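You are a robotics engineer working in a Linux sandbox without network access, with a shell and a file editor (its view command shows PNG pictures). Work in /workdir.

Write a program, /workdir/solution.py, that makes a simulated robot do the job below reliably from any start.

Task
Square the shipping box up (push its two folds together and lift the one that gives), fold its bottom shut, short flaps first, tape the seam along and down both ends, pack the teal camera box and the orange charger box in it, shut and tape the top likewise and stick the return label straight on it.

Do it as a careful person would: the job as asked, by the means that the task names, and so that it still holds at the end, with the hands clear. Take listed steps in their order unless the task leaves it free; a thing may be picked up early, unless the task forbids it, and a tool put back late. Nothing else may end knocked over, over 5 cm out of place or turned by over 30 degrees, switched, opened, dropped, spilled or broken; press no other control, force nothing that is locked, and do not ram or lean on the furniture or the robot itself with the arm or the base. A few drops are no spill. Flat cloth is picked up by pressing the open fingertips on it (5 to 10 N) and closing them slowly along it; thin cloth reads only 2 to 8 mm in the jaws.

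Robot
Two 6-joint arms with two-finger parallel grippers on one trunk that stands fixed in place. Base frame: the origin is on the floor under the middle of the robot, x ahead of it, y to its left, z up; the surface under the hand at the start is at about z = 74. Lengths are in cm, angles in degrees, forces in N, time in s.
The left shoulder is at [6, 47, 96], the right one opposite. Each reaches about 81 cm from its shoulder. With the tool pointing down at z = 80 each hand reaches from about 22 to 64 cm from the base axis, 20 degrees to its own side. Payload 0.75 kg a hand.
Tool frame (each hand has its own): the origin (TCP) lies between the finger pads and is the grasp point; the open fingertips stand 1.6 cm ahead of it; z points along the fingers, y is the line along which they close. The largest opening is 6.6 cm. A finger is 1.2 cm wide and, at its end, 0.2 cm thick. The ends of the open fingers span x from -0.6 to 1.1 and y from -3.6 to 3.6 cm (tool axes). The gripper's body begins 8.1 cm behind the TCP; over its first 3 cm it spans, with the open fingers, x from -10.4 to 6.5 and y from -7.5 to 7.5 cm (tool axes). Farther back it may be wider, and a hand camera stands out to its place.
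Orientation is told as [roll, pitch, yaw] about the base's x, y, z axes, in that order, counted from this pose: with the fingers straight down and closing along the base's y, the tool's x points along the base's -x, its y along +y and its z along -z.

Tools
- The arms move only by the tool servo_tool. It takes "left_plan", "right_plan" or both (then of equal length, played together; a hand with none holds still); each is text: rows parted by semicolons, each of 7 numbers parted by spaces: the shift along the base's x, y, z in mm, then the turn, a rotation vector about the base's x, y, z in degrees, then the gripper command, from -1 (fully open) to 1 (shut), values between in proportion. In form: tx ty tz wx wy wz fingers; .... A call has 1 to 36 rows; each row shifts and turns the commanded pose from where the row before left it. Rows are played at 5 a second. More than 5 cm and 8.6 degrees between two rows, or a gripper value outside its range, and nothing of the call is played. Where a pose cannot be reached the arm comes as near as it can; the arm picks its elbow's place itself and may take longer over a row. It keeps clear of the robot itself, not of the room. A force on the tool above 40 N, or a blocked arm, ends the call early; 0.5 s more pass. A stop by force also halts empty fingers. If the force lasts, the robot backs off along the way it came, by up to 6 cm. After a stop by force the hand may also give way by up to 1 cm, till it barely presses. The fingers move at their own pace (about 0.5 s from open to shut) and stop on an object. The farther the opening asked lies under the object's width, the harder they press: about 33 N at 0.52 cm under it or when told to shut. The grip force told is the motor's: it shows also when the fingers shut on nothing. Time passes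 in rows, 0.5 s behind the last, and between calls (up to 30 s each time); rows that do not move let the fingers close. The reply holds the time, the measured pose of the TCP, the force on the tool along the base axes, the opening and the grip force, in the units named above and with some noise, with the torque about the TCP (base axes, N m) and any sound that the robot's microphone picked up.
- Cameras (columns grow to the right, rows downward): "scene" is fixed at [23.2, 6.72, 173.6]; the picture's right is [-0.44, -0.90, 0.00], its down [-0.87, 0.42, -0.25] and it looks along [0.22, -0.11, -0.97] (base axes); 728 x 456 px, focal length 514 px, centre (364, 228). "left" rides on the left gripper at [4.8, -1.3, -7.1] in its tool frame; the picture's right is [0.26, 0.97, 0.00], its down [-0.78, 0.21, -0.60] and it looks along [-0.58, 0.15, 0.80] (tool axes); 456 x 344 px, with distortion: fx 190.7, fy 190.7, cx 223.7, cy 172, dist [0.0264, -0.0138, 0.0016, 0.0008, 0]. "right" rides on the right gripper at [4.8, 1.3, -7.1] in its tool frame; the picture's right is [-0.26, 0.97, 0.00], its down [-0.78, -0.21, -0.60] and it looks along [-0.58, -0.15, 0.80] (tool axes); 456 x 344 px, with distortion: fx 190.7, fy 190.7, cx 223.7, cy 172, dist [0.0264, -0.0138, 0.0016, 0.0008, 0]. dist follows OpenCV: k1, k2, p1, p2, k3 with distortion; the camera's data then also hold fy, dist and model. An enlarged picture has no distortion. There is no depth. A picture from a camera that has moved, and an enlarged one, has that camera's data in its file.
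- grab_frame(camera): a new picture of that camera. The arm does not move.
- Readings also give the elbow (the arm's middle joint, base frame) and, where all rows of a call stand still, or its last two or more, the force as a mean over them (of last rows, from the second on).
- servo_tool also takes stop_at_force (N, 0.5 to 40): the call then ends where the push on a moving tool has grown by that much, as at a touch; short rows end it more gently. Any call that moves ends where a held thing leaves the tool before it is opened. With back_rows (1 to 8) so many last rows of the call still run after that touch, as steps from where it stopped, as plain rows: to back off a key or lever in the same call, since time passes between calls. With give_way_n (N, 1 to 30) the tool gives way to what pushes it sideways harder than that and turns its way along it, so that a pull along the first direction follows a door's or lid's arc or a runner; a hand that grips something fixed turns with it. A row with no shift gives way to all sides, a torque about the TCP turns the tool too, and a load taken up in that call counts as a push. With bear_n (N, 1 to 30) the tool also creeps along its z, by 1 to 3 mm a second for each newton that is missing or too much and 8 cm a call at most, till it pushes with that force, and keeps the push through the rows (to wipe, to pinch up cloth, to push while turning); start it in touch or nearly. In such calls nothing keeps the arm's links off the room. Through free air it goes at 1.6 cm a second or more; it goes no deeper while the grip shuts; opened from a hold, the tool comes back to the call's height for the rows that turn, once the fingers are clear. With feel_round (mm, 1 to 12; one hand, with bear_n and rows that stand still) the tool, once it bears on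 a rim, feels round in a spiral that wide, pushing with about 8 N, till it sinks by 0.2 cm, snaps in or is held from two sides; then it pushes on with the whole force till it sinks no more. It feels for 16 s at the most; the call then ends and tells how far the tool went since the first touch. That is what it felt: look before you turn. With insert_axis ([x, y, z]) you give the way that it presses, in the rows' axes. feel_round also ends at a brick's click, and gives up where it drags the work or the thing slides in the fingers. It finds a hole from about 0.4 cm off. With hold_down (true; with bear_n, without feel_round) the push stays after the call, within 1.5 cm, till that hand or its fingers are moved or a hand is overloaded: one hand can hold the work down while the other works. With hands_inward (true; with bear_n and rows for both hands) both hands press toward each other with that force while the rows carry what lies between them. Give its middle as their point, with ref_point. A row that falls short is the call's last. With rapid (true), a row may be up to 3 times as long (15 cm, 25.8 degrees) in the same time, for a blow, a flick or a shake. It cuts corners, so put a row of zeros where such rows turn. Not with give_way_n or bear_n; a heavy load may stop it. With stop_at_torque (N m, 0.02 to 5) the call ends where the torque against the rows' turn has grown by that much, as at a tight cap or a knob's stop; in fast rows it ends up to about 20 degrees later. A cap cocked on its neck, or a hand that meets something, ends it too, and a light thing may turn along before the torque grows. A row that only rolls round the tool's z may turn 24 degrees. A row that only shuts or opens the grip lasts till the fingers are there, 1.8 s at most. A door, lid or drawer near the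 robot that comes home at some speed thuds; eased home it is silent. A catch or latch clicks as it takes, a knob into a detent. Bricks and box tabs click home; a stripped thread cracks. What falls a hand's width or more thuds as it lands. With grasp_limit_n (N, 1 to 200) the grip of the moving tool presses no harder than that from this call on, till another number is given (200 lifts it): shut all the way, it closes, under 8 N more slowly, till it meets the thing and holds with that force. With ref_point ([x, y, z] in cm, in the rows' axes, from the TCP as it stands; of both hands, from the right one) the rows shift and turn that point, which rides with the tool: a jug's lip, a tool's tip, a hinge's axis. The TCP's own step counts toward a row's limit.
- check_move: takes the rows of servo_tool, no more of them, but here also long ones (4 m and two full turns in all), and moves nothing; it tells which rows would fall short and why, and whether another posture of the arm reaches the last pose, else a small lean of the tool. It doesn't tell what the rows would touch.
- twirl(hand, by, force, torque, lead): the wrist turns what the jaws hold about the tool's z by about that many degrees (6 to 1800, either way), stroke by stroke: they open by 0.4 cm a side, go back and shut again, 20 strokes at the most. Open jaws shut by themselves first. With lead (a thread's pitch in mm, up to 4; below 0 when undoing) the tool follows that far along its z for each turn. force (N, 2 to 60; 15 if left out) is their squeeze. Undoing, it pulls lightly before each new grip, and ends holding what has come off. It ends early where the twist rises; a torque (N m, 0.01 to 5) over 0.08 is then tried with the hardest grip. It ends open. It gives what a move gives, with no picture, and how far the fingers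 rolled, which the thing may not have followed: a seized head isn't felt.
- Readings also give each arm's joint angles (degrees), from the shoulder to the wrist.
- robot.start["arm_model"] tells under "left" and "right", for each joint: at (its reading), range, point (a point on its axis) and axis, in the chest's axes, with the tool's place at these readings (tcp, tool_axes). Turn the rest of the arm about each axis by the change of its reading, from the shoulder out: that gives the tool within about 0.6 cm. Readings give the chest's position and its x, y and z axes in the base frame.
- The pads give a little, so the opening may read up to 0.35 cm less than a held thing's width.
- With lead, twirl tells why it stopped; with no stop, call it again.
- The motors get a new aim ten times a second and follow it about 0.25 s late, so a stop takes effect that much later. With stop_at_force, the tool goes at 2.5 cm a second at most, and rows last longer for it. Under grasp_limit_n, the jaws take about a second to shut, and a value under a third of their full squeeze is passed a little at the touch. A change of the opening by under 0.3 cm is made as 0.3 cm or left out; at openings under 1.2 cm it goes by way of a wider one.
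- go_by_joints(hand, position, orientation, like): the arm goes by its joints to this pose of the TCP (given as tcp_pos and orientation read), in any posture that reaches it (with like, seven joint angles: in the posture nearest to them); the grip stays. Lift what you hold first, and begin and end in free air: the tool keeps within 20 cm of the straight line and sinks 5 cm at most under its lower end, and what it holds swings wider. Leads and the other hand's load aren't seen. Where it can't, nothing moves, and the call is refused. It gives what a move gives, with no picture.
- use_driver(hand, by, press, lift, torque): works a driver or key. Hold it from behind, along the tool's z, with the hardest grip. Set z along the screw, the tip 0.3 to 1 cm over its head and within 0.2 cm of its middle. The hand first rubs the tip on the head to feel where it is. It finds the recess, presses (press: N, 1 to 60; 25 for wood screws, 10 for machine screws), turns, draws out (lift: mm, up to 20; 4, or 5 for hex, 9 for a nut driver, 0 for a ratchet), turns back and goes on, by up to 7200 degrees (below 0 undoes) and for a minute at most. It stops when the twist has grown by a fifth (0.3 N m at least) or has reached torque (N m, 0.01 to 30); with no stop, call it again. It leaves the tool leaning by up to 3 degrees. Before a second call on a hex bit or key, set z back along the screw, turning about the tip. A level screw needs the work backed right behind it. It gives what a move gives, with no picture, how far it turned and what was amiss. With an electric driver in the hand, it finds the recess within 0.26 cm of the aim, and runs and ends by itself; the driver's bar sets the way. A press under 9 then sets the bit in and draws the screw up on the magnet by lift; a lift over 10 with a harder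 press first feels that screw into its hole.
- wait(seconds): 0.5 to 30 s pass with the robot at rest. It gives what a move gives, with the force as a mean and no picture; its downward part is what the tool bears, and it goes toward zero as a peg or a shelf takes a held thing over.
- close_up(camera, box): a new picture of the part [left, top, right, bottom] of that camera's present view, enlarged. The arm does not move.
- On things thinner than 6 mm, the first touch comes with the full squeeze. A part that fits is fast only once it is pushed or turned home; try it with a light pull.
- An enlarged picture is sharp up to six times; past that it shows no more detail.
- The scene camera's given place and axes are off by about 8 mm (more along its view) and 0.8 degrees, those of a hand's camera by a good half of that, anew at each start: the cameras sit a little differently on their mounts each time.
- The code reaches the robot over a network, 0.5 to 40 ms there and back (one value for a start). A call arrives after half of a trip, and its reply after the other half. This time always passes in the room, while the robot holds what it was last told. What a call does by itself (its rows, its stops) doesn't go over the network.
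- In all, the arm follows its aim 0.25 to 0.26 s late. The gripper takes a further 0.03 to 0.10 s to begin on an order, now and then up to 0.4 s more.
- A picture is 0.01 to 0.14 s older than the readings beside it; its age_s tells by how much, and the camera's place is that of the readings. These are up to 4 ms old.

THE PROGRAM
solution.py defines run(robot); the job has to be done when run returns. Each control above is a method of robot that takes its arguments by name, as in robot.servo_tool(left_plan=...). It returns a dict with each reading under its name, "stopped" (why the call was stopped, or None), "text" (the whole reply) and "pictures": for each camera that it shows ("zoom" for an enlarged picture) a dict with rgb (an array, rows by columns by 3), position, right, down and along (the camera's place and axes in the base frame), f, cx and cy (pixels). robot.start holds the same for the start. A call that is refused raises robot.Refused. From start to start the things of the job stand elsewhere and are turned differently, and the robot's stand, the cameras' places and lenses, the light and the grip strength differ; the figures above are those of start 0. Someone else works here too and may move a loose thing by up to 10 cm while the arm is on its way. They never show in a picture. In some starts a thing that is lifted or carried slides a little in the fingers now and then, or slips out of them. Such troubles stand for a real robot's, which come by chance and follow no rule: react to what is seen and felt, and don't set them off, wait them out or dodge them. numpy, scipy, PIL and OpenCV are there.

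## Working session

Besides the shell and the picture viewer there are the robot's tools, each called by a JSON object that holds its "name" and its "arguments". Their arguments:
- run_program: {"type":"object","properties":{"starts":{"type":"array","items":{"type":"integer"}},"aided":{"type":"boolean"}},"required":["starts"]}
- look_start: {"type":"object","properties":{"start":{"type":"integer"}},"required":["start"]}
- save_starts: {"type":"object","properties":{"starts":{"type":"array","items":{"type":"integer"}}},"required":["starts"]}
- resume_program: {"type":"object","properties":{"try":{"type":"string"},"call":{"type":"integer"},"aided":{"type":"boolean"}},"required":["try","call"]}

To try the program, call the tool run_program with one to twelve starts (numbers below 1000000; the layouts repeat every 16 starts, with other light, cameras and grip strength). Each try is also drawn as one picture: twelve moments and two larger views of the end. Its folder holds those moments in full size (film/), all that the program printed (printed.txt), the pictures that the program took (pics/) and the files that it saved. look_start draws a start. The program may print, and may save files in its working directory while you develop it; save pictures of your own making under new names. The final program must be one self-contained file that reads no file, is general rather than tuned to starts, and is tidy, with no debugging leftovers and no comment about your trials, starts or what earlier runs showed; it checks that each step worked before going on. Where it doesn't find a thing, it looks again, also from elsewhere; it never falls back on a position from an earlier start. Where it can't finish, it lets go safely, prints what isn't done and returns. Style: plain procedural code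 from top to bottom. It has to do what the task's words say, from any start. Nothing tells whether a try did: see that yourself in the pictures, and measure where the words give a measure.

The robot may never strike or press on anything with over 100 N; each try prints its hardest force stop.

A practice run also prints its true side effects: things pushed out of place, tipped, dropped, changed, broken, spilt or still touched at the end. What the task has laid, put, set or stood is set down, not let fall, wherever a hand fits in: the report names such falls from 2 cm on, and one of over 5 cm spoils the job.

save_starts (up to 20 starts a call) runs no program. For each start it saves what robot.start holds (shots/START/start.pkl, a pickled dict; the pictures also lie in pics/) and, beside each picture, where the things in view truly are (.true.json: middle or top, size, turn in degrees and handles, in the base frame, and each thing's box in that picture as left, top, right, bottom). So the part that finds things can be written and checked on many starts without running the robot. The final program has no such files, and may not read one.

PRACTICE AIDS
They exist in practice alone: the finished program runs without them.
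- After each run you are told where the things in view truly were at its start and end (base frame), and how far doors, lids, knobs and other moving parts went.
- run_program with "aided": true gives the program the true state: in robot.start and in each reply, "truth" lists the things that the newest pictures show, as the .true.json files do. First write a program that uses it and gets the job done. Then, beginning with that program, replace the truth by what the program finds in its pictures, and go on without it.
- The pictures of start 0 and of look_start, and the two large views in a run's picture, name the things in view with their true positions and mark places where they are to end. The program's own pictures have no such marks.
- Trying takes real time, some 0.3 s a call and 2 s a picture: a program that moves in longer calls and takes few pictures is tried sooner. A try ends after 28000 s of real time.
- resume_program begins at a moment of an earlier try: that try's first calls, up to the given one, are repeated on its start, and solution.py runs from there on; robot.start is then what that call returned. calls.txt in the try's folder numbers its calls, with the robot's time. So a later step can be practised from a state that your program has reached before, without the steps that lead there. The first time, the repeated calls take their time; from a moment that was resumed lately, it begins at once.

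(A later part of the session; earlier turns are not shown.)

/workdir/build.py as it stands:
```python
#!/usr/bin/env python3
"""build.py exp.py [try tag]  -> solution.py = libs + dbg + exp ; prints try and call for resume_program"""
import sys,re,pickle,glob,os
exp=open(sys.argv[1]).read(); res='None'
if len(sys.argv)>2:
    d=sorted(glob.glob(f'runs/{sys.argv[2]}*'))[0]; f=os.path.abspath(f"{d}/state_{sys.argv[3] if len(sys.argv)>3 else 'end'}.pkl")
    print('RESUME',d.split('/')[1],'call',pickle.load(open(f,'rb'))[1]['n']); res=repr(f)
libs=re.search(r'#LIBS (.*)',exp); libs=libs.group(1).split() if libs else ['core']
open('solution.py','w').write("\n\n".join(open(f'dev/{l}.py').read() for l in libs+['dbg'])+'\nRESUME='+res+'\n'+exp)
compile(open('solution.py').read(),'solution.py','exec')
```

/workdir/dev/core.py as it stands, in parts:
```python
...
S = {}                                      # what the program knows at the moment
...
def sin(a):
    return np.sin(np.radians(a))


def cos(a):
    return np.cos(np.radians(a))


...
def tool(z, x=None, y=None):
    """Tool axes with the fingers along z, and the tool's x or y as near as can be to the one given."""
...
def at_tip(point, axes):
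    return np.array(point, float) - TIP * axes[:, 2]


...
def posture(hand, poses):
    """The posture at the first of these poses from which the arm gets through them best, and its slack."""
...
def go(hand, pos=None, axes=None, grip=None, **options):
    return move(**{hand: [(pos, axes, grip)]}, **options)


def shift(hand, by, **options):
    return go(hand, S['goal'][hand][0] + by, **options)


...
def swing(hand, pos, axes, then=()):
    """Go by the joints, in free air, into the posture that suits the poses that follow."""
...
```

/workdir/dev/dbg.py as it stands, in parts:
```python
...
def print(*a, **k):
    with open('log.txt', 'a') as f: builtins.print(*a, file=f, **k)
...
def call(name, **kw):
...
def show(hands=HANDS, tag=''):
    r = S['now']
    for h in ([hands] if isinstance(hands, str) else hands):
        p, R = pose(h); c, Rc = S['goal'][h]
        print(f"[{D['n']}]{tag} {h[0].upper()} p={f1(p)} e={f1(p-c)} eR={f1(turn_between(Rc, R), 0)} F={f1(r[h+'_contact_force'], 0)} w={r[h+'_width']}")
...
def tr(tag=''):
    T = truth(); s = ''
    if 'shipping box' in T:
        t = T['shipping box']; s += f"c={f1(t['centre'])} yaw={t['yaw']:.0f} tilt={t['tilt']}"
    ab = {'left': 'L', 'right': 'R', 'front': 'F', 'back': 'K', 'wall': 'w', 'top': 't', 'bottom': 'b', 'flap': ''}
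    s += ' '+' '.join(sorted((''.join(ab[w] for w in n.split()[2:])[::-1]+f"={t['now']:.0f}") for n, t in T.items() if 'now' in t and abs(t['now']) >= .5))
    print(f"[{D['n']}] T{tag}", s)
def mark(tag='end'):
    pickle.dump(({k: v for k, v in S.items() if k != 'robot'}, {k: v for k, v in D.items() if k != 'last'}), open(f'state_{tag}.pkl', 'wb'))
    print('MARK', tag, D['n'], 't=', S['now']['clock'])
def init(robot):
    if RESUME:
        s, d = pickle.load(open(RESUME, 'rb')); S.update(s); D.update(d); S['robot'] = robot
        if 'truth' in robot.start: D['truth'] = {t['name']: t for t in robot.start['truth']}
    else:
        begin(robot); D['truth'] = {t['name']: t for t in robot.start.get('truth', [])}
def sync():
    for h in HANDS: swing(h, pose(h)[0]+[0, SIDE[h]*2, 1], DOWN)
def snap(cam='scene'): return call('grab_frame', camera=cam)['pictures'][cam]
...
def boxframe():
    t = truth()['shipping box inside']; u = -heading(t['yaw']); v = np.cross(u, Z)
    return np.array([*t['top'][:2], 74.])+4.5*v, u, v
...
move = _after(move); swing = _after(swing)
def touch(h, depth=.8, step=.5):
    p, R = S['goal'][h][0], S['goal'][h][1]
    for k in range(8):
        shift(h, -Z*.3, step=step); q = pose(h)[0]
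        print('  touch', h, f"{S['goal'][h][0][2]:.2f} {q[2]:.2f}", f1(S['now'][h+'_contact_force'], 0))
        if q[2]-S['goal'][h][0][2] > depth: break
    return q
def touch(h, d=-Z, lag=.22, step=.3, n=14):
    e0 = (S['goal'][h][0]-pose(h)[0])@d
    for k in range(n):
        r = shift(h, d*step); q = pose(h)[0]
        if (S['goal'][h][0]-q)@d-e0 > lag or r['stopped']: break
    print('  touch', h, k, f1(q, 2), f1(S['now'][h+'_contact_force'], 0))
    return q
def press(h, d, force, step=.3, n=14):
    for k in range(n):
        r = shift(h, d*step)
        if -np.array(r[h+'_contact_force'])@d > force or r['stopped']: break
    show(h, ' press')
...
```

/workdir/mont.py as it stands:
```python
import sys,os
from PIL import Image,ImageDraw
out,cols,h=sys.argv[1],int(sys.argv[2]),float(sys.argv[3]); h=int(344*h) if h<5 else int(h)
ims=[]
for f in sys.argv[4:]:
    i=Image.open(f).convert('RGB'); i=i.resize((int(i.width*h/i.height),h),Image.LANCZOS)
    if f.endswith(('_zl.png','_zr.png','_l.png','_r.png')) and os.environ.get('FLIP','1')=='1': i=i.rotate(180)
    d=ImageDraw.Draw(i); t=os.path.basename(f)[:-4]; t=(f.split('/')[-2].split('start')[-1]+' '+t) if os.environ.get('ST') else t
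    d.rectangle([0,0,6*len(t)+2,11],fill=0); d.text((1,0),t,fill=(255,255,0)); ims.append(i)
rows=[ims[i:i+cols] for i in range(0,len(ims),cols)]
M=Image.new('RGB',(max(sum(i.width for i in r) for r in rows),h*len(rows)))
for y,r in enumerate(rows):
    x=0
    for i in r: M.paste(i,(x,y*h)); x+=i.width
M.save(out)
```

{"name": "run_program", "arguments": {"starts": [3], "aided": true}}

```text
start 3: the program ran to its end; ended at 53 s after 51 calls; force stops 0; side effects: parcel left is still touched; picture: runs/028_start3/film.png
truly, at the start (base frame, cm): shipping box middle [41.5, 0.0, 74.2], turned -70.0 degrees; teal camera box middle [47.2, 26.9, 76.1], turned -158.0 degrees; shipping box inside top [37.3, -1.5, 82.3], turned -70.0 degrees; orange charger box middle [33.0, 24.6, 75.7], turned 14.0 degrees; return label middle [61.4, 30.5, 81.5], turned -112.0 degrees; shipping box left bottom flap middle [32.3, -0.1, 74.8], turned to 0.0 degrees (shut 90.0, open 0.0); shipping box front bottom flap middle [32.9, -3.1, 74.2], turned to 0.0 degrees (shut 90.0, open 0.0); shipping box left wall middle [40.5, 2.8, 74.8], turned to 2.0 degrees (shut 90.0, open 0.0); shipping box back bottom flap middle [38.3, -18.2, 75.1], turned to 0.0 degrees (shut 90.0, open 0.0); shipping box back wall middle [46.9, -15.1, 75.1], turned to 178.0 degrees (shut 90.0, open 0.0); shipping box left top flap middle [48.7, 5.8, 74.8], turned to 0.0 degrees (shut 90.0, open 0.0); shipping box front top flap middle [50.1, 3.0, 74.2], turned to 0.0 degrees (shut 90.0, open 0.0); shipping box back top flap middle [55.5, -12.0, 75.1], turned to 0.0 degrees (shut 90.0, open 0.0); label feeder middle [63.8, 29.5, 77.7], turned -112.0 degrees
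truly, at the end (base frame, cm): shipping box middle [43.1, -0.6, 74.2], turned -65.0 degrees; teal camera box middle [47.2, 26.9, 76.1], turned -158.0 degrees; shipping box inside top [39.1, -2.5, 82.3], turned -65.0 degrees; orange charger box middle [33.0, 24.6, 75.7], turned 14.0 degrees; return label middle [61.4, 30.5, 81.5], turned -112.0 degrees; shipping box left wall middle [41.8, 2.1, 74.8], turned to 2.0 degrees (shut 90.0, open 0.0); shipping box back bottom flap middle [42.6, -18.6, 77.8], turned to -40.9 degrees (shut 90.0, open 0.0); shipping box front bottom flap middle [34.9, -4.5, 74.2], turned to 0.1 degrees (shut 90.0, open 0.0); shipping box right bottom flap middle [43.4, -21.5, 74.4], turned to -0.0 degrees (shut 90.0, open 0.0); shipping box front top flap middle [51.4, 3.3, 74.2], turned to 0.0 degrees (shut 90.0, open 0.0); shipping box left bottom flap middle [33.9, -1.7, 74.8], turned to 0.0 degrees (shut 90.0, open 0.0); shipping box left top flap middle [49.7, 5.8, 74.8], turned to 0.0 degrees (shut 90.0, open 0.0); shipping box back wall middle [50.0, -15.1, 75.1], turned to 178.0 degrees (shut 90.0, open 0.0); shipping box right wall middle [51.3, -17.8, 74.4], turned to 2.0 degrees (shut 90.0, open 0.0); shipping box back top flap middle [58.2, -11.1, 75.1], turned to 0.0 degrees (shut 90.0, open 0.0); red tape gun middle [49.7, -45.2, 76.9], turned 17.0 degrees
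truly, parts that move: shipping box left bottom flap turns from 90 (shut) to 0 (open) degrees: 0 at the start, 0 to 0 on the way, 0 at the end; shipping box front bottom flap turns from 90 (shut) to 0 (open) degrees: 0 at the start, 0 to 0.1 on the way, 0.1 at the end; shipping box left wall turns from 90 (shut) to 0 (open) degrees: 2 at the start, 2 to 2 on the way, 2 at the end; shipping box back bottom flap turns from 90 (shut) to 0 (open) degrees: 0 at the start, -84.7 to 0 on the way, -40.9 at the end; shipping box back wall turns from 90 (shut) to 0 (open) degrees: 178 at the start, 178 to 178 on the way, 178 at the end; shipping box left top flap turns from 90 (shut) to 0 (open) degrees: 0 at the start, 0 to 0 on the way, 0 at the end; shipping box front top flap turns from 90 (shut) to 0 (open) degrees: 0 at the start, 0 to 0 on the way, 0 at the end; shipping box back top flap turns from 90 (shut) to 0 (open) degrees: 0 at the start, 0 to 0 on the way, 0 at the end
```

```bash
cd /workdir; ./l 028 130; ./m 028 3 .62 'p0[2-5]*'
```

```text
== 028_start3
(array([  55.36,    1.94,  134.36, -100.37,   28.81,   33.94]), np.float64(33.95013658402942)) (array([ 50.7 ,  41.  ,  68.52,  14
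[6] L p=42.5 -3.0 77.6 e=-0.1 -0.0 0.2 eR=-0 -0 -0 F=-6 8 4 w=6.6
[6] R p=33.9 -19.6 79.3 e=0.1 0.2 0.2 eR=0 -0 0 F=-2 -5 6 w=6.6
[13] press L p=43.2 -4.0 77.2 e=0.5 -1.0 2.7 eR=-2 -1 1 F=-8 12 20 w=6.6
  touch right 6 33.90 -19.58 77.56 -6 -7 14
[22] R p=33.9 -19.4 78.0 e=0.0 0.2 0.3 eR=0 -0 0 F=-2 -3 8 w=6.6
[32] press R p=36.5 -18.4 77.9 e=-0.2 0.2 0.1 eR=-0 0 0 F=-6 -5 5 w=6.6
[32] T c=42.3 -1.3 74.2 yaw=-70 tilt=0 bK=-3 wK=178 wL=2
off 1.1466119488437223 0.08907595568464899
[35] R p=37.5 -18.1 78.5 e=-0.2 -0.2 -0.2 eR=-0 0 0 F=-8 -9 4 w=6.6
[35] T c=42.5 -1.2 74.2 yaw=-69 tilt=0 bK=-8 wK=178 wL=2
[36] R p=37.6 -18.0 79.5 e=-0.4 -0.1 -0.7 eR=-1 1 -0 F=-2 -1 -17 w=6.6
[37] T up c=42.5 -1.2 74.2 yaw=-69 tilt=0 bK=-16 wK=178 wL=2
[39] T down c=42.6 -1.1 74.2 yaw=-68 tilt=0 bK=-9 wK=178 wL=2
[40] R p=38.0 -17.8 80.8 e=-0.5 -0.2 -1.0 eR=-1 1 0 F=-5 -2 -14 w=6.6
[41] T up c=42.7 -1.1 74.2 yaw=-68 tilt=0 bK=-25 wK=178 wL=2
[43] T down c=42.7 -1.1 74.2 yaw=-68 tilt=0 bK=-10 wK=178 wL=2
[44] R p=40.2 -17.0 83.0 e=-0.6 -0.1 -1.0 eR=-1 1 0 F=-5 -2 -13 w=6.6
[45] T up c=43.0 -0.8 74.2 yaw=-66 tilt=0 bK=-48 wK=178 wL=2
[47] T down c=43.0 -0.8 74.2 yaw=-66 tilt=0 bK=-22 wK=178 wL=2
[48] R p=43.7 -15.1 85.0 e=-0.5 0.5 0.1 eR=0 0 1 F=-10 -7 3 w=6.6
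[49] T up c=43.1 -0.6 74.2 yaw=-65 tilt=0 bK=-85 wK=178 wL=2
[51] T down c=43.1 -0.6 74.2 yaw=-65 tilt=0 bK=-41 wK=178 wL=2
MARK end 51 t= 53.1
```

View /workdir/pics/m.png

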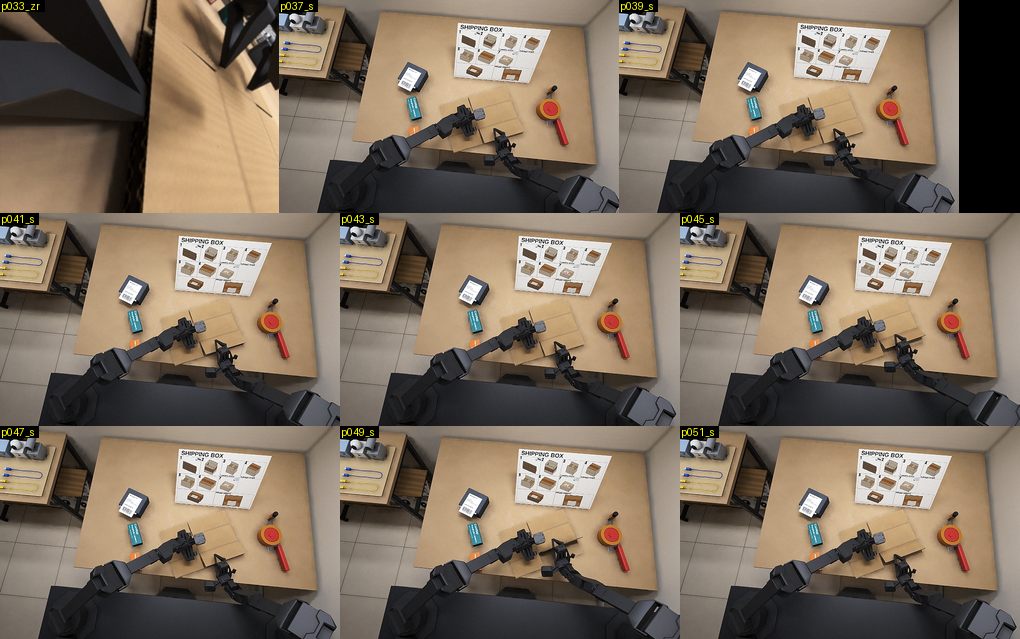

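```bash
cd /workdir; cat > dev/e12.py <<'E'
def exp(robot):
    init(robot)
    snap(); c,u,v=boxframe(); s=-16
    H=c+u*s-v*5.1+Z*.9
    RR=S['goal']['right'][1]; low=RR[:,1]*np.sign(-RR[2,1])
    at=lambda P: at_tip(P,RR)-3.3*low
    arc=lambda a,r=6.3: at(H+r*(-v*cos(a)+Z*sin(a)))
    def cyc(top,w=0):
        move(right=[(arc(a),) for a in range(30,top+1,10)],step=.8); 
        if w: call('wait',seconds=w)
        show('right'); snap(); tr(' up')
        move(right=[(arc(a),) for a in range(top,19,-10)],step=.8); snap(); tr(' down')
    cyc(100); call('wait',seconds=15); snap(); tr(' later')
    cyc(100); cyc(100,25)
    for a in (50,60,70,80,90):
        go('right',arc(a),step=.8); show('right'); snap(); tr()
    cyc(130); cyc(150)
    mark()
E
python3 build.py dev/e12.py 028 end
```

```text
RESUME 028_start3 call 51
```

{"name": "resume_program", "arguments": {"try": "028_start3", "call": 51, "aided": true}}

```text
start 3: the program ran to its end; ended at 147 s after 34 calls; force stops 0; side effects: parcel left is still touched; picture: runs/029_start3/film.png
truly, at the start (base frame, cm): shipping box middle [41.5, 0.0, 74.2], turned -70.0 degrees; teal camera box middle [47.2, 26.9, 76.1], turned -158.0 degrees; shipping box inside top [37.3, -1.5, 82.3], turned -70.0 degrees; orange charger box middle [33.0, 24.6, 75.7], turned 14.0 degrees; return label middle [61.4, 30.5, 81.5], turned -112.0 degrees; shipping box left bottom flap middle [32.3, -0.1, 74.8], turned to 0.0 degrees (shut 90.0, open 0.0); shipping box front bottom flap middle [32.9, -3.1, 74.2], turned to 0.0 degrees (shut 90.0, open 0.0); shipping box left wall middle [40.5, 2.8, 74.8], turned to 2.0 degrees (shut 90.0, open 0.0); shipping box back bottom flap middle [38.3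, -18.2, 75.1], turned to 0.0 degrees (shut 90.0, open 0.0); shipping box back wall middle [46.9, -15.1, 75.1], turned to 178.0 degrees (shut 90.0, open 0.0); shipping box left top flap middle [48.7, 5.8, 74.8], turned to 0.0 degrees (shut 90.0, open 0.0); shipping box front top flap middle [50.1, 3.0, 74.2], turned to 0.0 degrees (shut 90.0, open 0.0); shipping box back top flap middle [55.5, -12.0, 75.1], turned to 0.0 degrees (shut 90.0, open 0.0); label feeder middle [63.8, 29.5, 77.7], turned -112.0 degrees
truly, at the end (base frame, cm): shipping box middle [43.1, -0.7, 74.2], turned -64.0 degrees; teal camera box middle [47.2, 26.9, 76.1], turned -158.0 degrees; shipping box inside top [39.1, -2.6, 82.3], turned -64.0 degrees; orange charger box middle [33.0, 24.6, 75.7], turned 14.0 degrees; return label middle [61.4, 30.5, 81.5], turned -112.0 degrees; shipping box back bottom flap middle [44.8, -17.6, 79.1], turned to -79.5 degrees (shut 90.0, open 0.0); shipping box left wall middle [41.8, 2.0, 74.8], turned to 2.0 degrees (shut 90.0, open 0.0); shipping box right bottom flap middle [43.5, -21.6, 74.4], turned to -0.0 degrees (shut 90.0, open 0.0); shipping box front bottom flap middle [34.9, -4.6, 74.2], turned to 0.1 degrees (shut 90.0, open 0.0); shipping box front top flap middle [51.3, 3.3, 74.2], turned to 0.0 degrees (shut 90.0, open 0.0); shipping box left bottom flap middle [33.9, -1.8, 74.8], turned to 0.0 degrees (shut 90.0, open 0.0); shipping box left top flap middle [49.6, 5.9, 74.8], turned to 0.0 degrees (shut 90.0, open 0.0); shipping box back wall middle [50.1, -15.1, 75.1], turned to 178.0 degrees (shut 90.0, open 0.0); shipping box right wall middle [51.4, -17.8, 74.4], turned to 2.0 degrees (shut 90.0, open 0.0); shipping box back top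 flap middle [58.3, -11.1, 75.1], turned to 0.0 degrees (shut 90.0, open 0.0); red tape gun middle [49.7, -45.2, 76.9], turned 17.0 degrees
truly, parts that move: shipping box left bottom flap turns from 90 (shut) to 0 (open) degrees: 0 at the start, 0 to 0 on the way, 0 at the end; shipping box front bottom flap turns from 90 (shut) to 0 (open) degrees: 0 at the start, 0 to 0.1 on the way, 0.1 at the end; shipping box left wall turns from 90 (shut) to 0 (open) degrees: 2 at the start, 2 to 2 on the way, 2 at the end; shipping box back bottom flap turns from 90 (shut) to 0 (open) degrees: 0 at the start, -151.3 to 0 on the way, -79.5 at the end; shipping box back wall turns from 90 (shut) to 0 (open) degrees: 178 at the start, 178 to 178 on the way, 178 at the end; shipping box left top flap turns from 90 (shut) to 0 (open) degrees: 0 at the start, 0 to 0 on the way, 0 at the end; shipping box front top flap turns from 90 (shut) to 0 (open) degrees: 0 at the start, 0 to 0 on the way, 0 at the end; shipping box back top flap turns from 90 (shut) to 0 (open) degrees: 0 at the start, 0 to 0 on the way, 0 at the end
```

```bash
cd /workdir; ./l 029 130
```

```text
== 029_start3
[53] R p=46.7 -16.4 84.9 e=-0.2 0.2 0.2 eR=0 0 0 F=-9 -8 4 w=6.6
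[54] T up c=43.1 -0.6 74.2 yaw=-65 tilt=0 bK=-103 wK=178 wL=2
[56] T down c=43.1 -0.6 74.2 yaw=-64 tilt=0 bK=-51 wK=178 wL=2
[58] T later c=43.1 -0.7 74.2 yaw=-65 tilt=0 bK=-51 wK=178 wL=2
[59] R p=46.8 -16.3 84.9 e=-0.1 0.3 0.2 eR=-0 -0 0 F=-9 -8 4 w=6.6
[60] T up c=43.1 -0.7 74.2 yaw=-64 tilt=0 bK=-104 wK=178 wL=2
[62] T down c=43.1 -0.7 74.2 yaw=-64 tilt=0 bK=-54 wK=178 wL=2
[64] R p=47.0 -16.3 84.8 e=0.1 0.3 0.1 eR=-0 0 0 F=-5 -2 3 w=6.6
[65] T up c=43.1 -0.7 74.2 yaw=-64 tilt=0 bK=-105 wK=178 wL=2
[67] T down c=43.1 -0.7 74.2 yaw=-64 tilt=0 bK=-62 wK=178 wL=2
[68] R p=42.4 -18.7 83.3 e=0.2 0.1 -0.1 eR=-1 0 -0 F=-1 0 -9 w=6.6
[69] T c=43.1 -0.7 74.2 yaw=-64 tilt=0 bK=-62 wK=178 wL=2
[70] R p=43.1 -18.3 83.8 e=0.1 0.1 -0.2 eR=-1 0 0 F=-2 -0 -9 w=6.6
[71] T c=43.1 -0.7 74.2 yaw=-64 tilt=0 bK=-64 wK=178 wL=2
[72] R p=44.0 -17.9 84.4 e=0.1 0.1 -0.0 eR=-0 -0 0 F=-4 -2 -5 w=6.6
[73] T c=43.1 -0.7 74.2 yaw=-64 tilt=0 bK=-75 wK=178 wL=2
[74] R p=45.0 -17.3 84.8 e=0.1 0.2 0.1 eR=-0 -0 -0 F=-8 -6 4 w=6.6
[75] T c=43.1 -0.7 74.2 yaw=-64 tilt=0 bK=-86 wK=178 wL=2
[76] R p=45.8 -16.9 84.9 e=-0.0 0.2 0.1 eR=-0 -0 0 F=-9 -8 3 w=6.6
[77] T c=43.1 -0.7 74.2 yaw=-64 tilt=0 bK=-94 wK=178 wL=2
[78] R p=49.6 -15.1 83.5 e=0.0 0.3 0.1 eR=-0 -0 0 F=-10 -7 5 w=6.6
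[79] T up c=43.1 -0.7 74.2 yaw=-64 tilt=0 bK=-133 wK=178 wL=2
[81] T down c=43.1 -0.7 74.2 yaw=-64 tilt=0 bK=-70 wK=178 wL=2
[82] R p=51.0 -14.5 82.0 e=0.1 0.2 0.3 eR=-0 -0 0 F=-8 -6 7 w=6.6
[83] T up c=43.1 -0.7 74.2 yaw=-64 tilt=0 bK=-151 wK=178 wL=2
[85] T down c=43.1 -0.7 74.2 yaw=-64 tilt=0 bK=-80 wK=178 wL=2
MARK end 85 t= 147.1
```

```bash
cd /workdir
ls runs/02[3-7]*/p*.png | tr '\n' ' '; cat dev/e9.py
```

```text
runs/023_start3/p028_zr.png runs/023_start3/p036_zs.png runs/023_start3/p037_r.png runs/024_start3/p007_zr.png runs/024_start3/p009_zr.png runs/024_start3/p012_r.png runs/024_start3/p015_r.png runs/024_start3/p018_r.png runs/025_start3/p014_r.png runs/025_start3/p016_zs.png runs/026_start3/p019_zl.png runs/026_start3/p028_zl.png runs/026_start3/p031_zl.png runs/026_start3/p034_zl.png runs/026_start3/p036_zl.png runs/026_start3/p037_zs.png runs/027_start3/p036_zl.png runs/027_start3/p038_zl.png runs/027_start3/p053_zl.png runs/027_start3/p055_zl.png def exp(robot):
    init(robot); sync()
    g=np.array([49.7,-45.2,76.9]); a=heading(17); b=np.cross(Z,a)
    go('left',np.array([36,20,100.]),DOWN)
    R=tool(-Z,x=-a); G=g-a*9.3-b*1.7
    go('right',G+Z*8,R,OPEN); go('right',G-Z*.2,step=1.5); show('right'); gun()
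    set_grip('right',SHUT,6,grasp_limit_n=8); show('right'); gun()
    for k in range(4):
        shift('right',Z*6+a*2,step=1); gun()
    shift('right',Z*6,step=1); gun()
    call('wait',seconds=2); gun()
    set_grip('right',SHUT,6,grasp_limit_n=200); gun(); snap('right')
    go('right',np.array([36,-18,108.]),tool(-Z,x=-X),step=2.5); gun(); zoom('scene',[36,-18,95],22)
    mark('held')
    for psi in (60,30,0,60):
        go('right',None,tool(Y*cos(psi)-Z*sin(psi),x=-X),twist=4); gun(psi); show('right')
    for psi in (60,30,10,90):
        go('right',np.array([32,-22,108.]),tool(X*cos(psi)-Z*sin(psi),y=Y),twist=4); call('wait',seconds=2); gun(psi)
    mark()
```

```bash
cd /workdir; python3 mont.py pics/m.png 3 1 runs/024_start3/p007_zr.png runs/024_start3/p009_zr.png runs/026_start3/p019_zl.png runs/026_start3/p028_zl.png runs/027_start3/p036_zl.png runs/027_start3/p053_zl.png
```

```text
(no output)
```

View /workdir/pics/m.png

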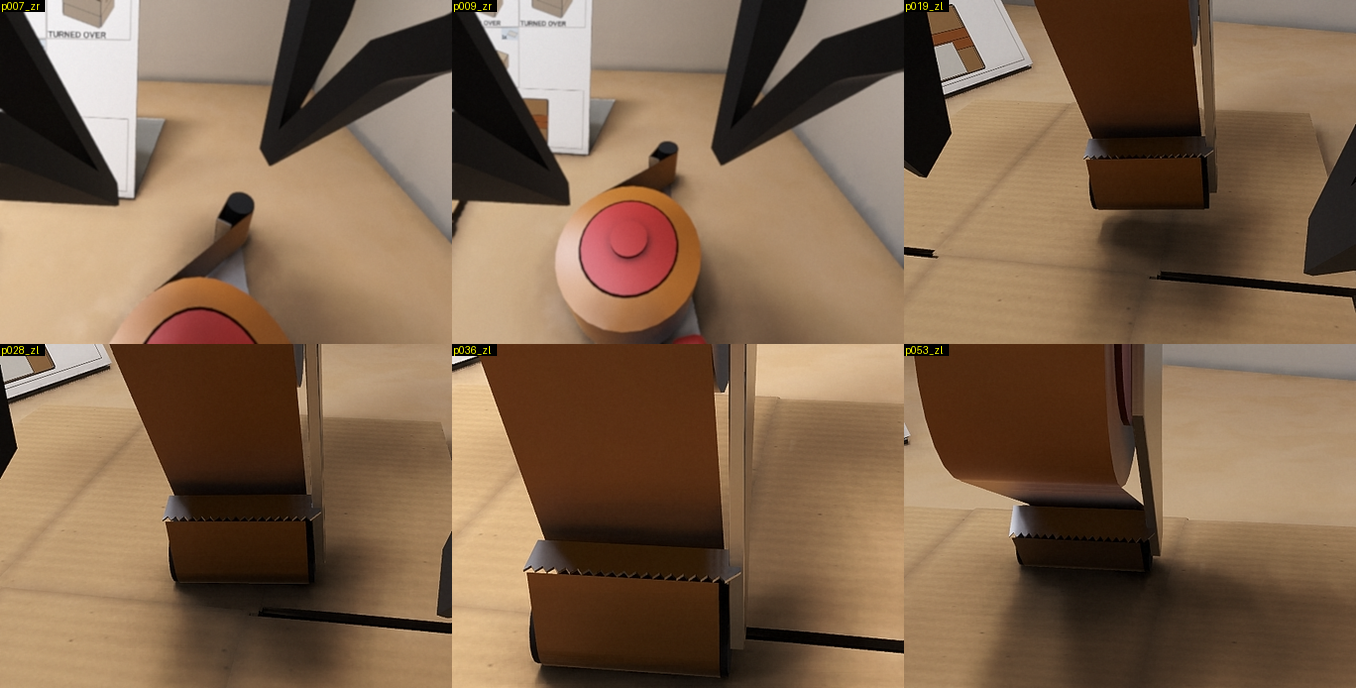

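```bash
cd /workdir; python3 - <<'E'
import json,glob,numpy as np
for s in range(16):
    T={}
    for f in glob.glob(f'shots/{s}/pics/*.true.json'):
        d=json.load(open(f)); 
        for t in (d if isinstance(d,list) else d['things']): T[t['name']]=t
    g=lambda n: ('%5.1f %5.1f %4.0f'%(*T[n]['centre'][:2],T[n]['yaw'])) if n in T else '      -         '
    t=T['shipping box inside']; y=np.radians(t['yaw']); u=-np.array([np.cos(y),np.sin(y)]); v=np.array([u[1],-u[0]]); c=np.array(t['top'][:2])+4.5*v
    print('%2d'%s,'c %5.1f %5.1f %4.0f'%(*c,t['yaw']),'| teal',g('teal camera box'),'| or',g('orange charger box'),'| feed',g('label feeder'),'| gun',g('red tape gun'))
E
cat dev/t_top.py; ls pics
```

```text
 0 c  41.5 -11.5  -90 | teal  43.1  11.0 -116 | or  31.7  22.7  161 | feed  56.5  17.5  -90 | gun       -         
 1 c  53.3 -15.1 -111 | teal  51.5   8.2  -76 | or  40.6  10.9  138 | feed  67.7  12.3  -85 | gun  53.0 -53.4   11
 2 c  46.9 -13.6  -74 | teal  41.2  13.5   98 | or  32.4  10.2   99 | feed  54.2  13.9 -114 | gun       -         
 3 c  41.5   0.0  -70 | teal  47.2  26.9 -158 | or  33.0  24.6   14 | feed  63.8  29.5 -112 | gun       -         
 4 c  43.8  -8.9  -76 | teal  43.5  23.1  -25 | or  36.5  12.0   94 | feed  60.8  16.7  -87 | gun       -         
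 5 c  45.8  -1.1 -107 | teal  47.9  23.3  136 | or  35.1  18.8 -146 | feed  64.7  22.0  -84 | gun       -         
 6 c  46.6 -10.0 -110 | teal  42.5  23.0   -7 | or  34.0  11.5  100 | feed  60.5  18.1 -100 | gun  43.8 -51.4   -3
 7 c  51.6 -14.7  -86 | teal  46.8  18.8 -142 | or  34.4   9.1 -115 | feed       -          | gun  49.4 -52.8    5
 8 c  41.5 -21.5  -90 | teal  39.5   7.5  -90 | or  31.6   2.5 -109 | feed  56.5   7.5  -90 | gun  44.5 -60.5   10
 9 c  36.7 -11.5  -85 | teal  40.5  18.5  -85 | or  29.1  12.0   62 | feed  53.1  14.0 -116 | gun       -         
10 c  36.7  -3.7  -82 | teal  41.8  31.0 -112 | or  32.7  27.7  -89 | feed  60.2  26.5 -110 | gun  43.5 -44.0   10
11 c  46.4  -8.8  -97 | teal  47.7  18.7  -63 | or  32.6  12.3   81 | feed  61.5  12.5  -90 | gun       -         
12 c  42.8  -7.9  -67 | teal  47.2  17.7  -53 | or  36.1  14.1  -79 | feed  64.7  21.2  -83 | gun       -         
13 c  49.8 -10.5  -94 | teal  46.2  13.9  179 | or  33.9  19.7 -175 | feed  63.7  14.5  -89 | gun       -         
14 c  45.2  -8.2  -76 | teal  46.0  23.5  -75 | or  35.9  27.1    3 | feed  59.4  24.5  -89 | gun       -         
15 c  39.2  -9.6 -105 | teal  40.7  11.2 -122 | or  31.2  20.5  -86 | feed  54.3  19.6  -84 | gun  45.0 -48.9   29
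import pickle,numpy as np,cv2,sys
def top(pic,z=74,k=2.2,xr=(10,95),yr=(-85,55)):
    xs=np.arange(xr[1],xr[0],-1/k); ys=np.arange(yr[1],yr[0],-1/k)
    P=np.stack([*np.meshgrid(xs,ys,indexing='ij'),np.full((len(xs),len(ys)),z)],-1)-np.array(pic['position'])
    w=P@np.array(pic['along'])
    im=cv2.remap(pic['rgb'][...,::-1].copy(),(P@np.array(pic['right'])/w*pic['f']+pic['cx']).astype('f4'),(P@np.array(pic['down'])/w*pic['f']+pic['cy']).astype('f4'),cv2.INTER_LINEAR)
    for x in range(20,95,20): cv2.line(im,(0,int((xr[1]-x)*k)),(im.shape[1],int((xr[1]-x)*k)),(255,255,0),1)
    for y in range(-80,55,20): cv2.line(im,(int((yr[1]-y)*k),0),(int((yr[1]-y)*k),im.shape[0]),(255,255,0) if y else (0,0,255),1)
    return im
ims=[]
for s in range(16):
    st=pickle.load(open(f'shots/{s}/start.pkl','rb')); im=top(st['pictures']['scene']); cv2.putText(im,str(s),(3,18),0,.6,(0,255,255),2); ims.append(im)
cv2.imwrite('pics/m.png',np.vstack([np.hstack(ims[i:i+4]) for i in range(0,16,4)]))
all0.png
all1.png
m.png
m2.png
```

View /workdir/pics/all0.png

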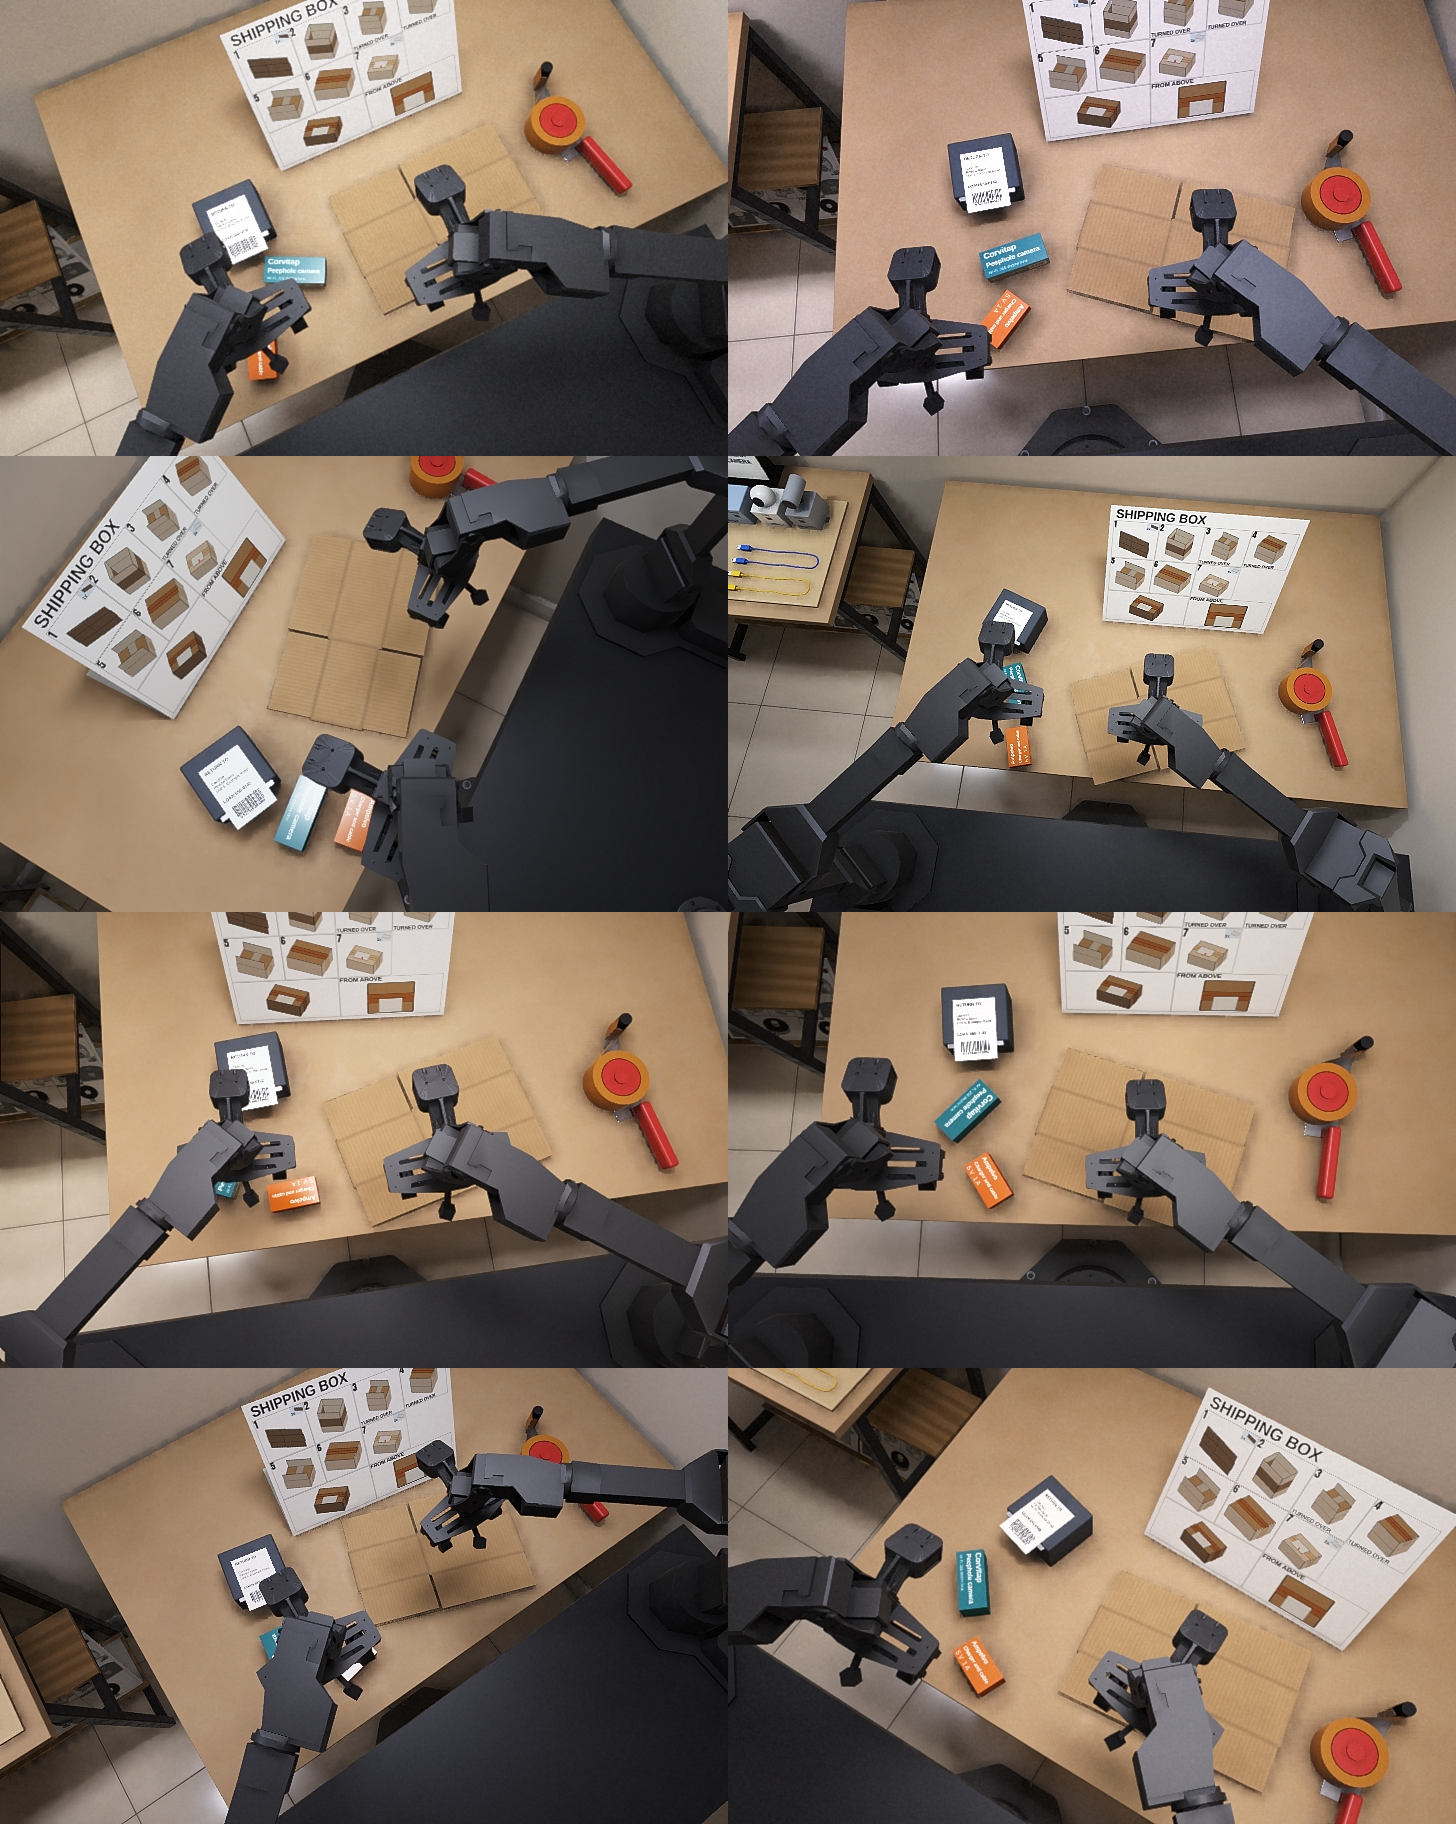

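```bash
cd /workdir; cat > dev/e13.py <<'E'
def best(hand,tip,z,**k):
    R=tool(z,**k); return max((R,R@np.diag([-1,-1,1])),key=lambda R: min(posture(hand,[(at_tip(tip,R),R)])[1],15)-R[2,0]*20)
def exp(robot):
    init(robot); sync()
    c,u,v=boxframe(); tau=(30,42)[VAR]
    L=c-u*1; RL=best('left',L,-u*sin(30)-Z*cos(30),y=v)
    s=-13.5
    E=c+u*s-v*13.1; H=c+u*s-v*5.1+Z*1.1
    RR=tool(v*sin(tau)-Z*cos(tau),x=-u)
    at=lambda P: at_tip(P,RR)
    way=[(at(E-u*8+Z*15),RR),(at(E),RR),(at(E+v*12+Z*6),RR)]
    swing('right',*way[0],way[1:])
    swing('left',at_tip(L+Z*20+u*8,RL),RL,[(at_tip(L,RL),RL)])
    move(left=[(at_tip(L+Z*6,RL),RL,-1)],right=[(at(E-v*2+Z*8),RR,1)])
    move(left=[(at_tip(L+Z*2,RL),RL,-1)],right=[(at(E-v*2+Z*1.5),RR,1)],step=1)
    press('left',-Z,20,step=.4,n=8)
    q=touch('right',lag=.3,n=9); off=Z*(q[2]-at(E)[2]); print('off',off)
    go('right',q+Z*.8); go('right',q+Z*.35,step=.3)
    go('right',q+Z*.35+v*3.5,step=.6); show('right'); snap(); tr()
    arc=lambda a,r=6.8: at(H+r*(-v*cos(a)+Z*sin(a))-Z*.6)+off
    for a in (8,16,25,40):
        go('right',arc(a),step=.6); show('right'); snap(); tr()
    move(right=[(arc(a),) for a in range(50,131,10)],step=1); show('right'); snap(); tr()
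    RP=tool(v*sin(45)-Z*cos(45),x=-u); c,u,v=boxframe(); P=c-u*13.5-v*6.5
    move(right=[(arc(a),) for a in range(120,39,-20)]+[(at_tip(P-v*3+Z*3,RP),RP),(at_tip(P+Z*1.2,RP),RP)],step=1.2)
    shift('left',Z*6); snap(); tr()
    press('right',-Z,22,step=.3,n=10); snap(); tr()
    c,u,v=boxframe(); F=c+u*11-v*3; RL=best('left',F,-u*sin(30)-Z*cos(30),x=v)
    go('left',at_tip(F+u*2+Z*8,RL),RL,1); go('left',at_tip(F+u*2+Z*1.5,RL),step=1.5)
    q=touch('left',lag=.3,n=9); off=Z*(q[2]-at_tip(F,RL)[2]); mark('pin')
    go('left',q+Z*.8); go('left',q+Z*.4,step=.3); go('left',q+Z*.4-u*4.5,step=.6); show(); snap(); tr()
    K=F-u*22
    for a in (6,12,20,30,45,60):
        go('left',at_tip(K+19.5*(u*cos(a)+Z*sin(a)),RL)+off,step=1); show(); snap(); tr()
    mark()
E
python3 build.py dev/e13.py; python3 dry.py 3;python3 dry.py 19
```

```text
off [-0.   -0.   -0.73]
  !![36] right other arm 3.5
  !![38] right other arm 3.0
  !![49] right table 74.5
  !![50] right table 74.2
  !![53] left LIMIT (4, array([  46.,   28.,  119.,   70.,   12., -180.]))
  !![54] left LIMIT (0, array([  46.,   28.,  119.,   72.,   12., -182.]))
  !![55] left LIMIT (0, array([  46.,   29.,  119.,   74.,   12., -184.]))
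  !![56] left LIMIT (0, array([  46.,   29.,  119.,   76.,   12., -186.]))
  !![57] left LIMIT (0, array([  46.,   30.,  118.,   78.,   12., -188.]))
  !![58] left LIMIT (0, array([  46.,   30.,  118.,   80.,   12., -190.]))
  !![59] left LIMIT (0, array([  46.,   31.,  118.,   82.,   12., -193.]))
  !![60] left LIMIT (0, array([  46.,   32.,  118.,   84.,   12., -195.]))
  !![61] left LIMIT (0, array([  46.,   32.,  118.,   86.,   11., -197.]))
  !![62] left LIMIT (0, array([  46.,   33.,  118.,   88.,   11., -199.]))
MARK pin 62 t= 57.00000000000014
  !![63] left LIMIT (0, array([  46.,   30.,  117.,   73.,   13., -184.]))
  !![64] left LIMIT (0, array([  46.,   31.,  117.,   75.,   12., -186.]))
  !![65] left LIMIT (0, array([  46.,   32.,  115.,   73.,   12., -183.]))
MARK end 78 t= 68.50000000000024

dry t= 69
off [-0.   -0.   -0.72]
  !![36] right other arm 3.9
  !![49] right table 74.5
  !![50] right table 74.2
  !![53] left LIMIT (4, array([  46.,   28.,  119.,   70.,   12., -180.]))
  !![54] left LIMIT (0, array([  46.,   28.,  119.,   72.,   12., -182.]))
  !![55] left LIMIT (0, array([  46.,   29.,  119.,   74.,   12., -184.]))
  !![56] left LIMIT (0, array([  46.,   29.,  119.,   76.,   12., -186.]))
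  !![57] left LIMIT (0, array([  46.,   30.,  118.,   78.,   12., -188.]))
  !![58] left LIMIT (0, array([  46.,   30.,  118.,   80.,   12., -190.]))
  !![59] left LIMIT (0, array([  46.,   31.,  118.,   82.,   12., -193.]))
  !![60] left LIMIT (0, array([  46.,   32.,  118.,   84.,   12., -195.]))
  !![61] left LIMIT (0, array([  46.,   32.,  118.,   86.,   11., -197.]))
  !![62] left LIMIT (0, array([  46.,   33.,  118.,   88.,   11., -199.]))
MARK pin 62 t= 56.80000000000014
  !![63] left LIMIT (0, array([  46.,   30.,  117.,   73.,   13., -184.]))
  !![64] left LIMIT (0, array([  46.,   31.,  117.,   75.,   12., -186.]))
  !![65] left LIMIT (0, array([  46.,   32.,  115.,   73.,   12., -183.]))
MARK end 78 t= 68.30000000000024

dry t= 68
```

```bash
cd /workdir; python3 - <<'E'
s=open('dev/e13.py').read()
s=s.replace("RL=best('left',F,-u*sin(30)-Z*cos(30),x=v)","RL=best('left',F,-u*sin(25)-Z*cos(25),y=v)")
s=s.replace("go('left',at_tip(F+u*2+Z*8,RL),RL,1); go('left',at_tip(F+u*2+Z*1.5,RL),step=1.5)","swing('left',at_tip(F+u*2+Z*10,RL),RL,[(at_tip(F,RL),RL),(at_tip(F-u*11+Z*18,RL),RL)]); go('left',at_tip(F+u*2+Z*1.5,RL),RL,1,step=1.5)")
s=s.replace("L=c-u*1;","L=c+u*1;").replace("s=-13.5","s=-14.5")
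open('dev/e13.py','w').write(s)
E
python3 build.py dev/e13.py; python3 dry.py 3
```

```text
off [-0.   -0.   -0.74]
  !![36] right other arm 3.9
  !![38] right other arm 3.3
  !![49] right table 74.5
  !![50] right table 74.2
MARK pin 60 t= 54.7000000000001
MARK end 76 t= 66.2000000000002

dry t= 66
```

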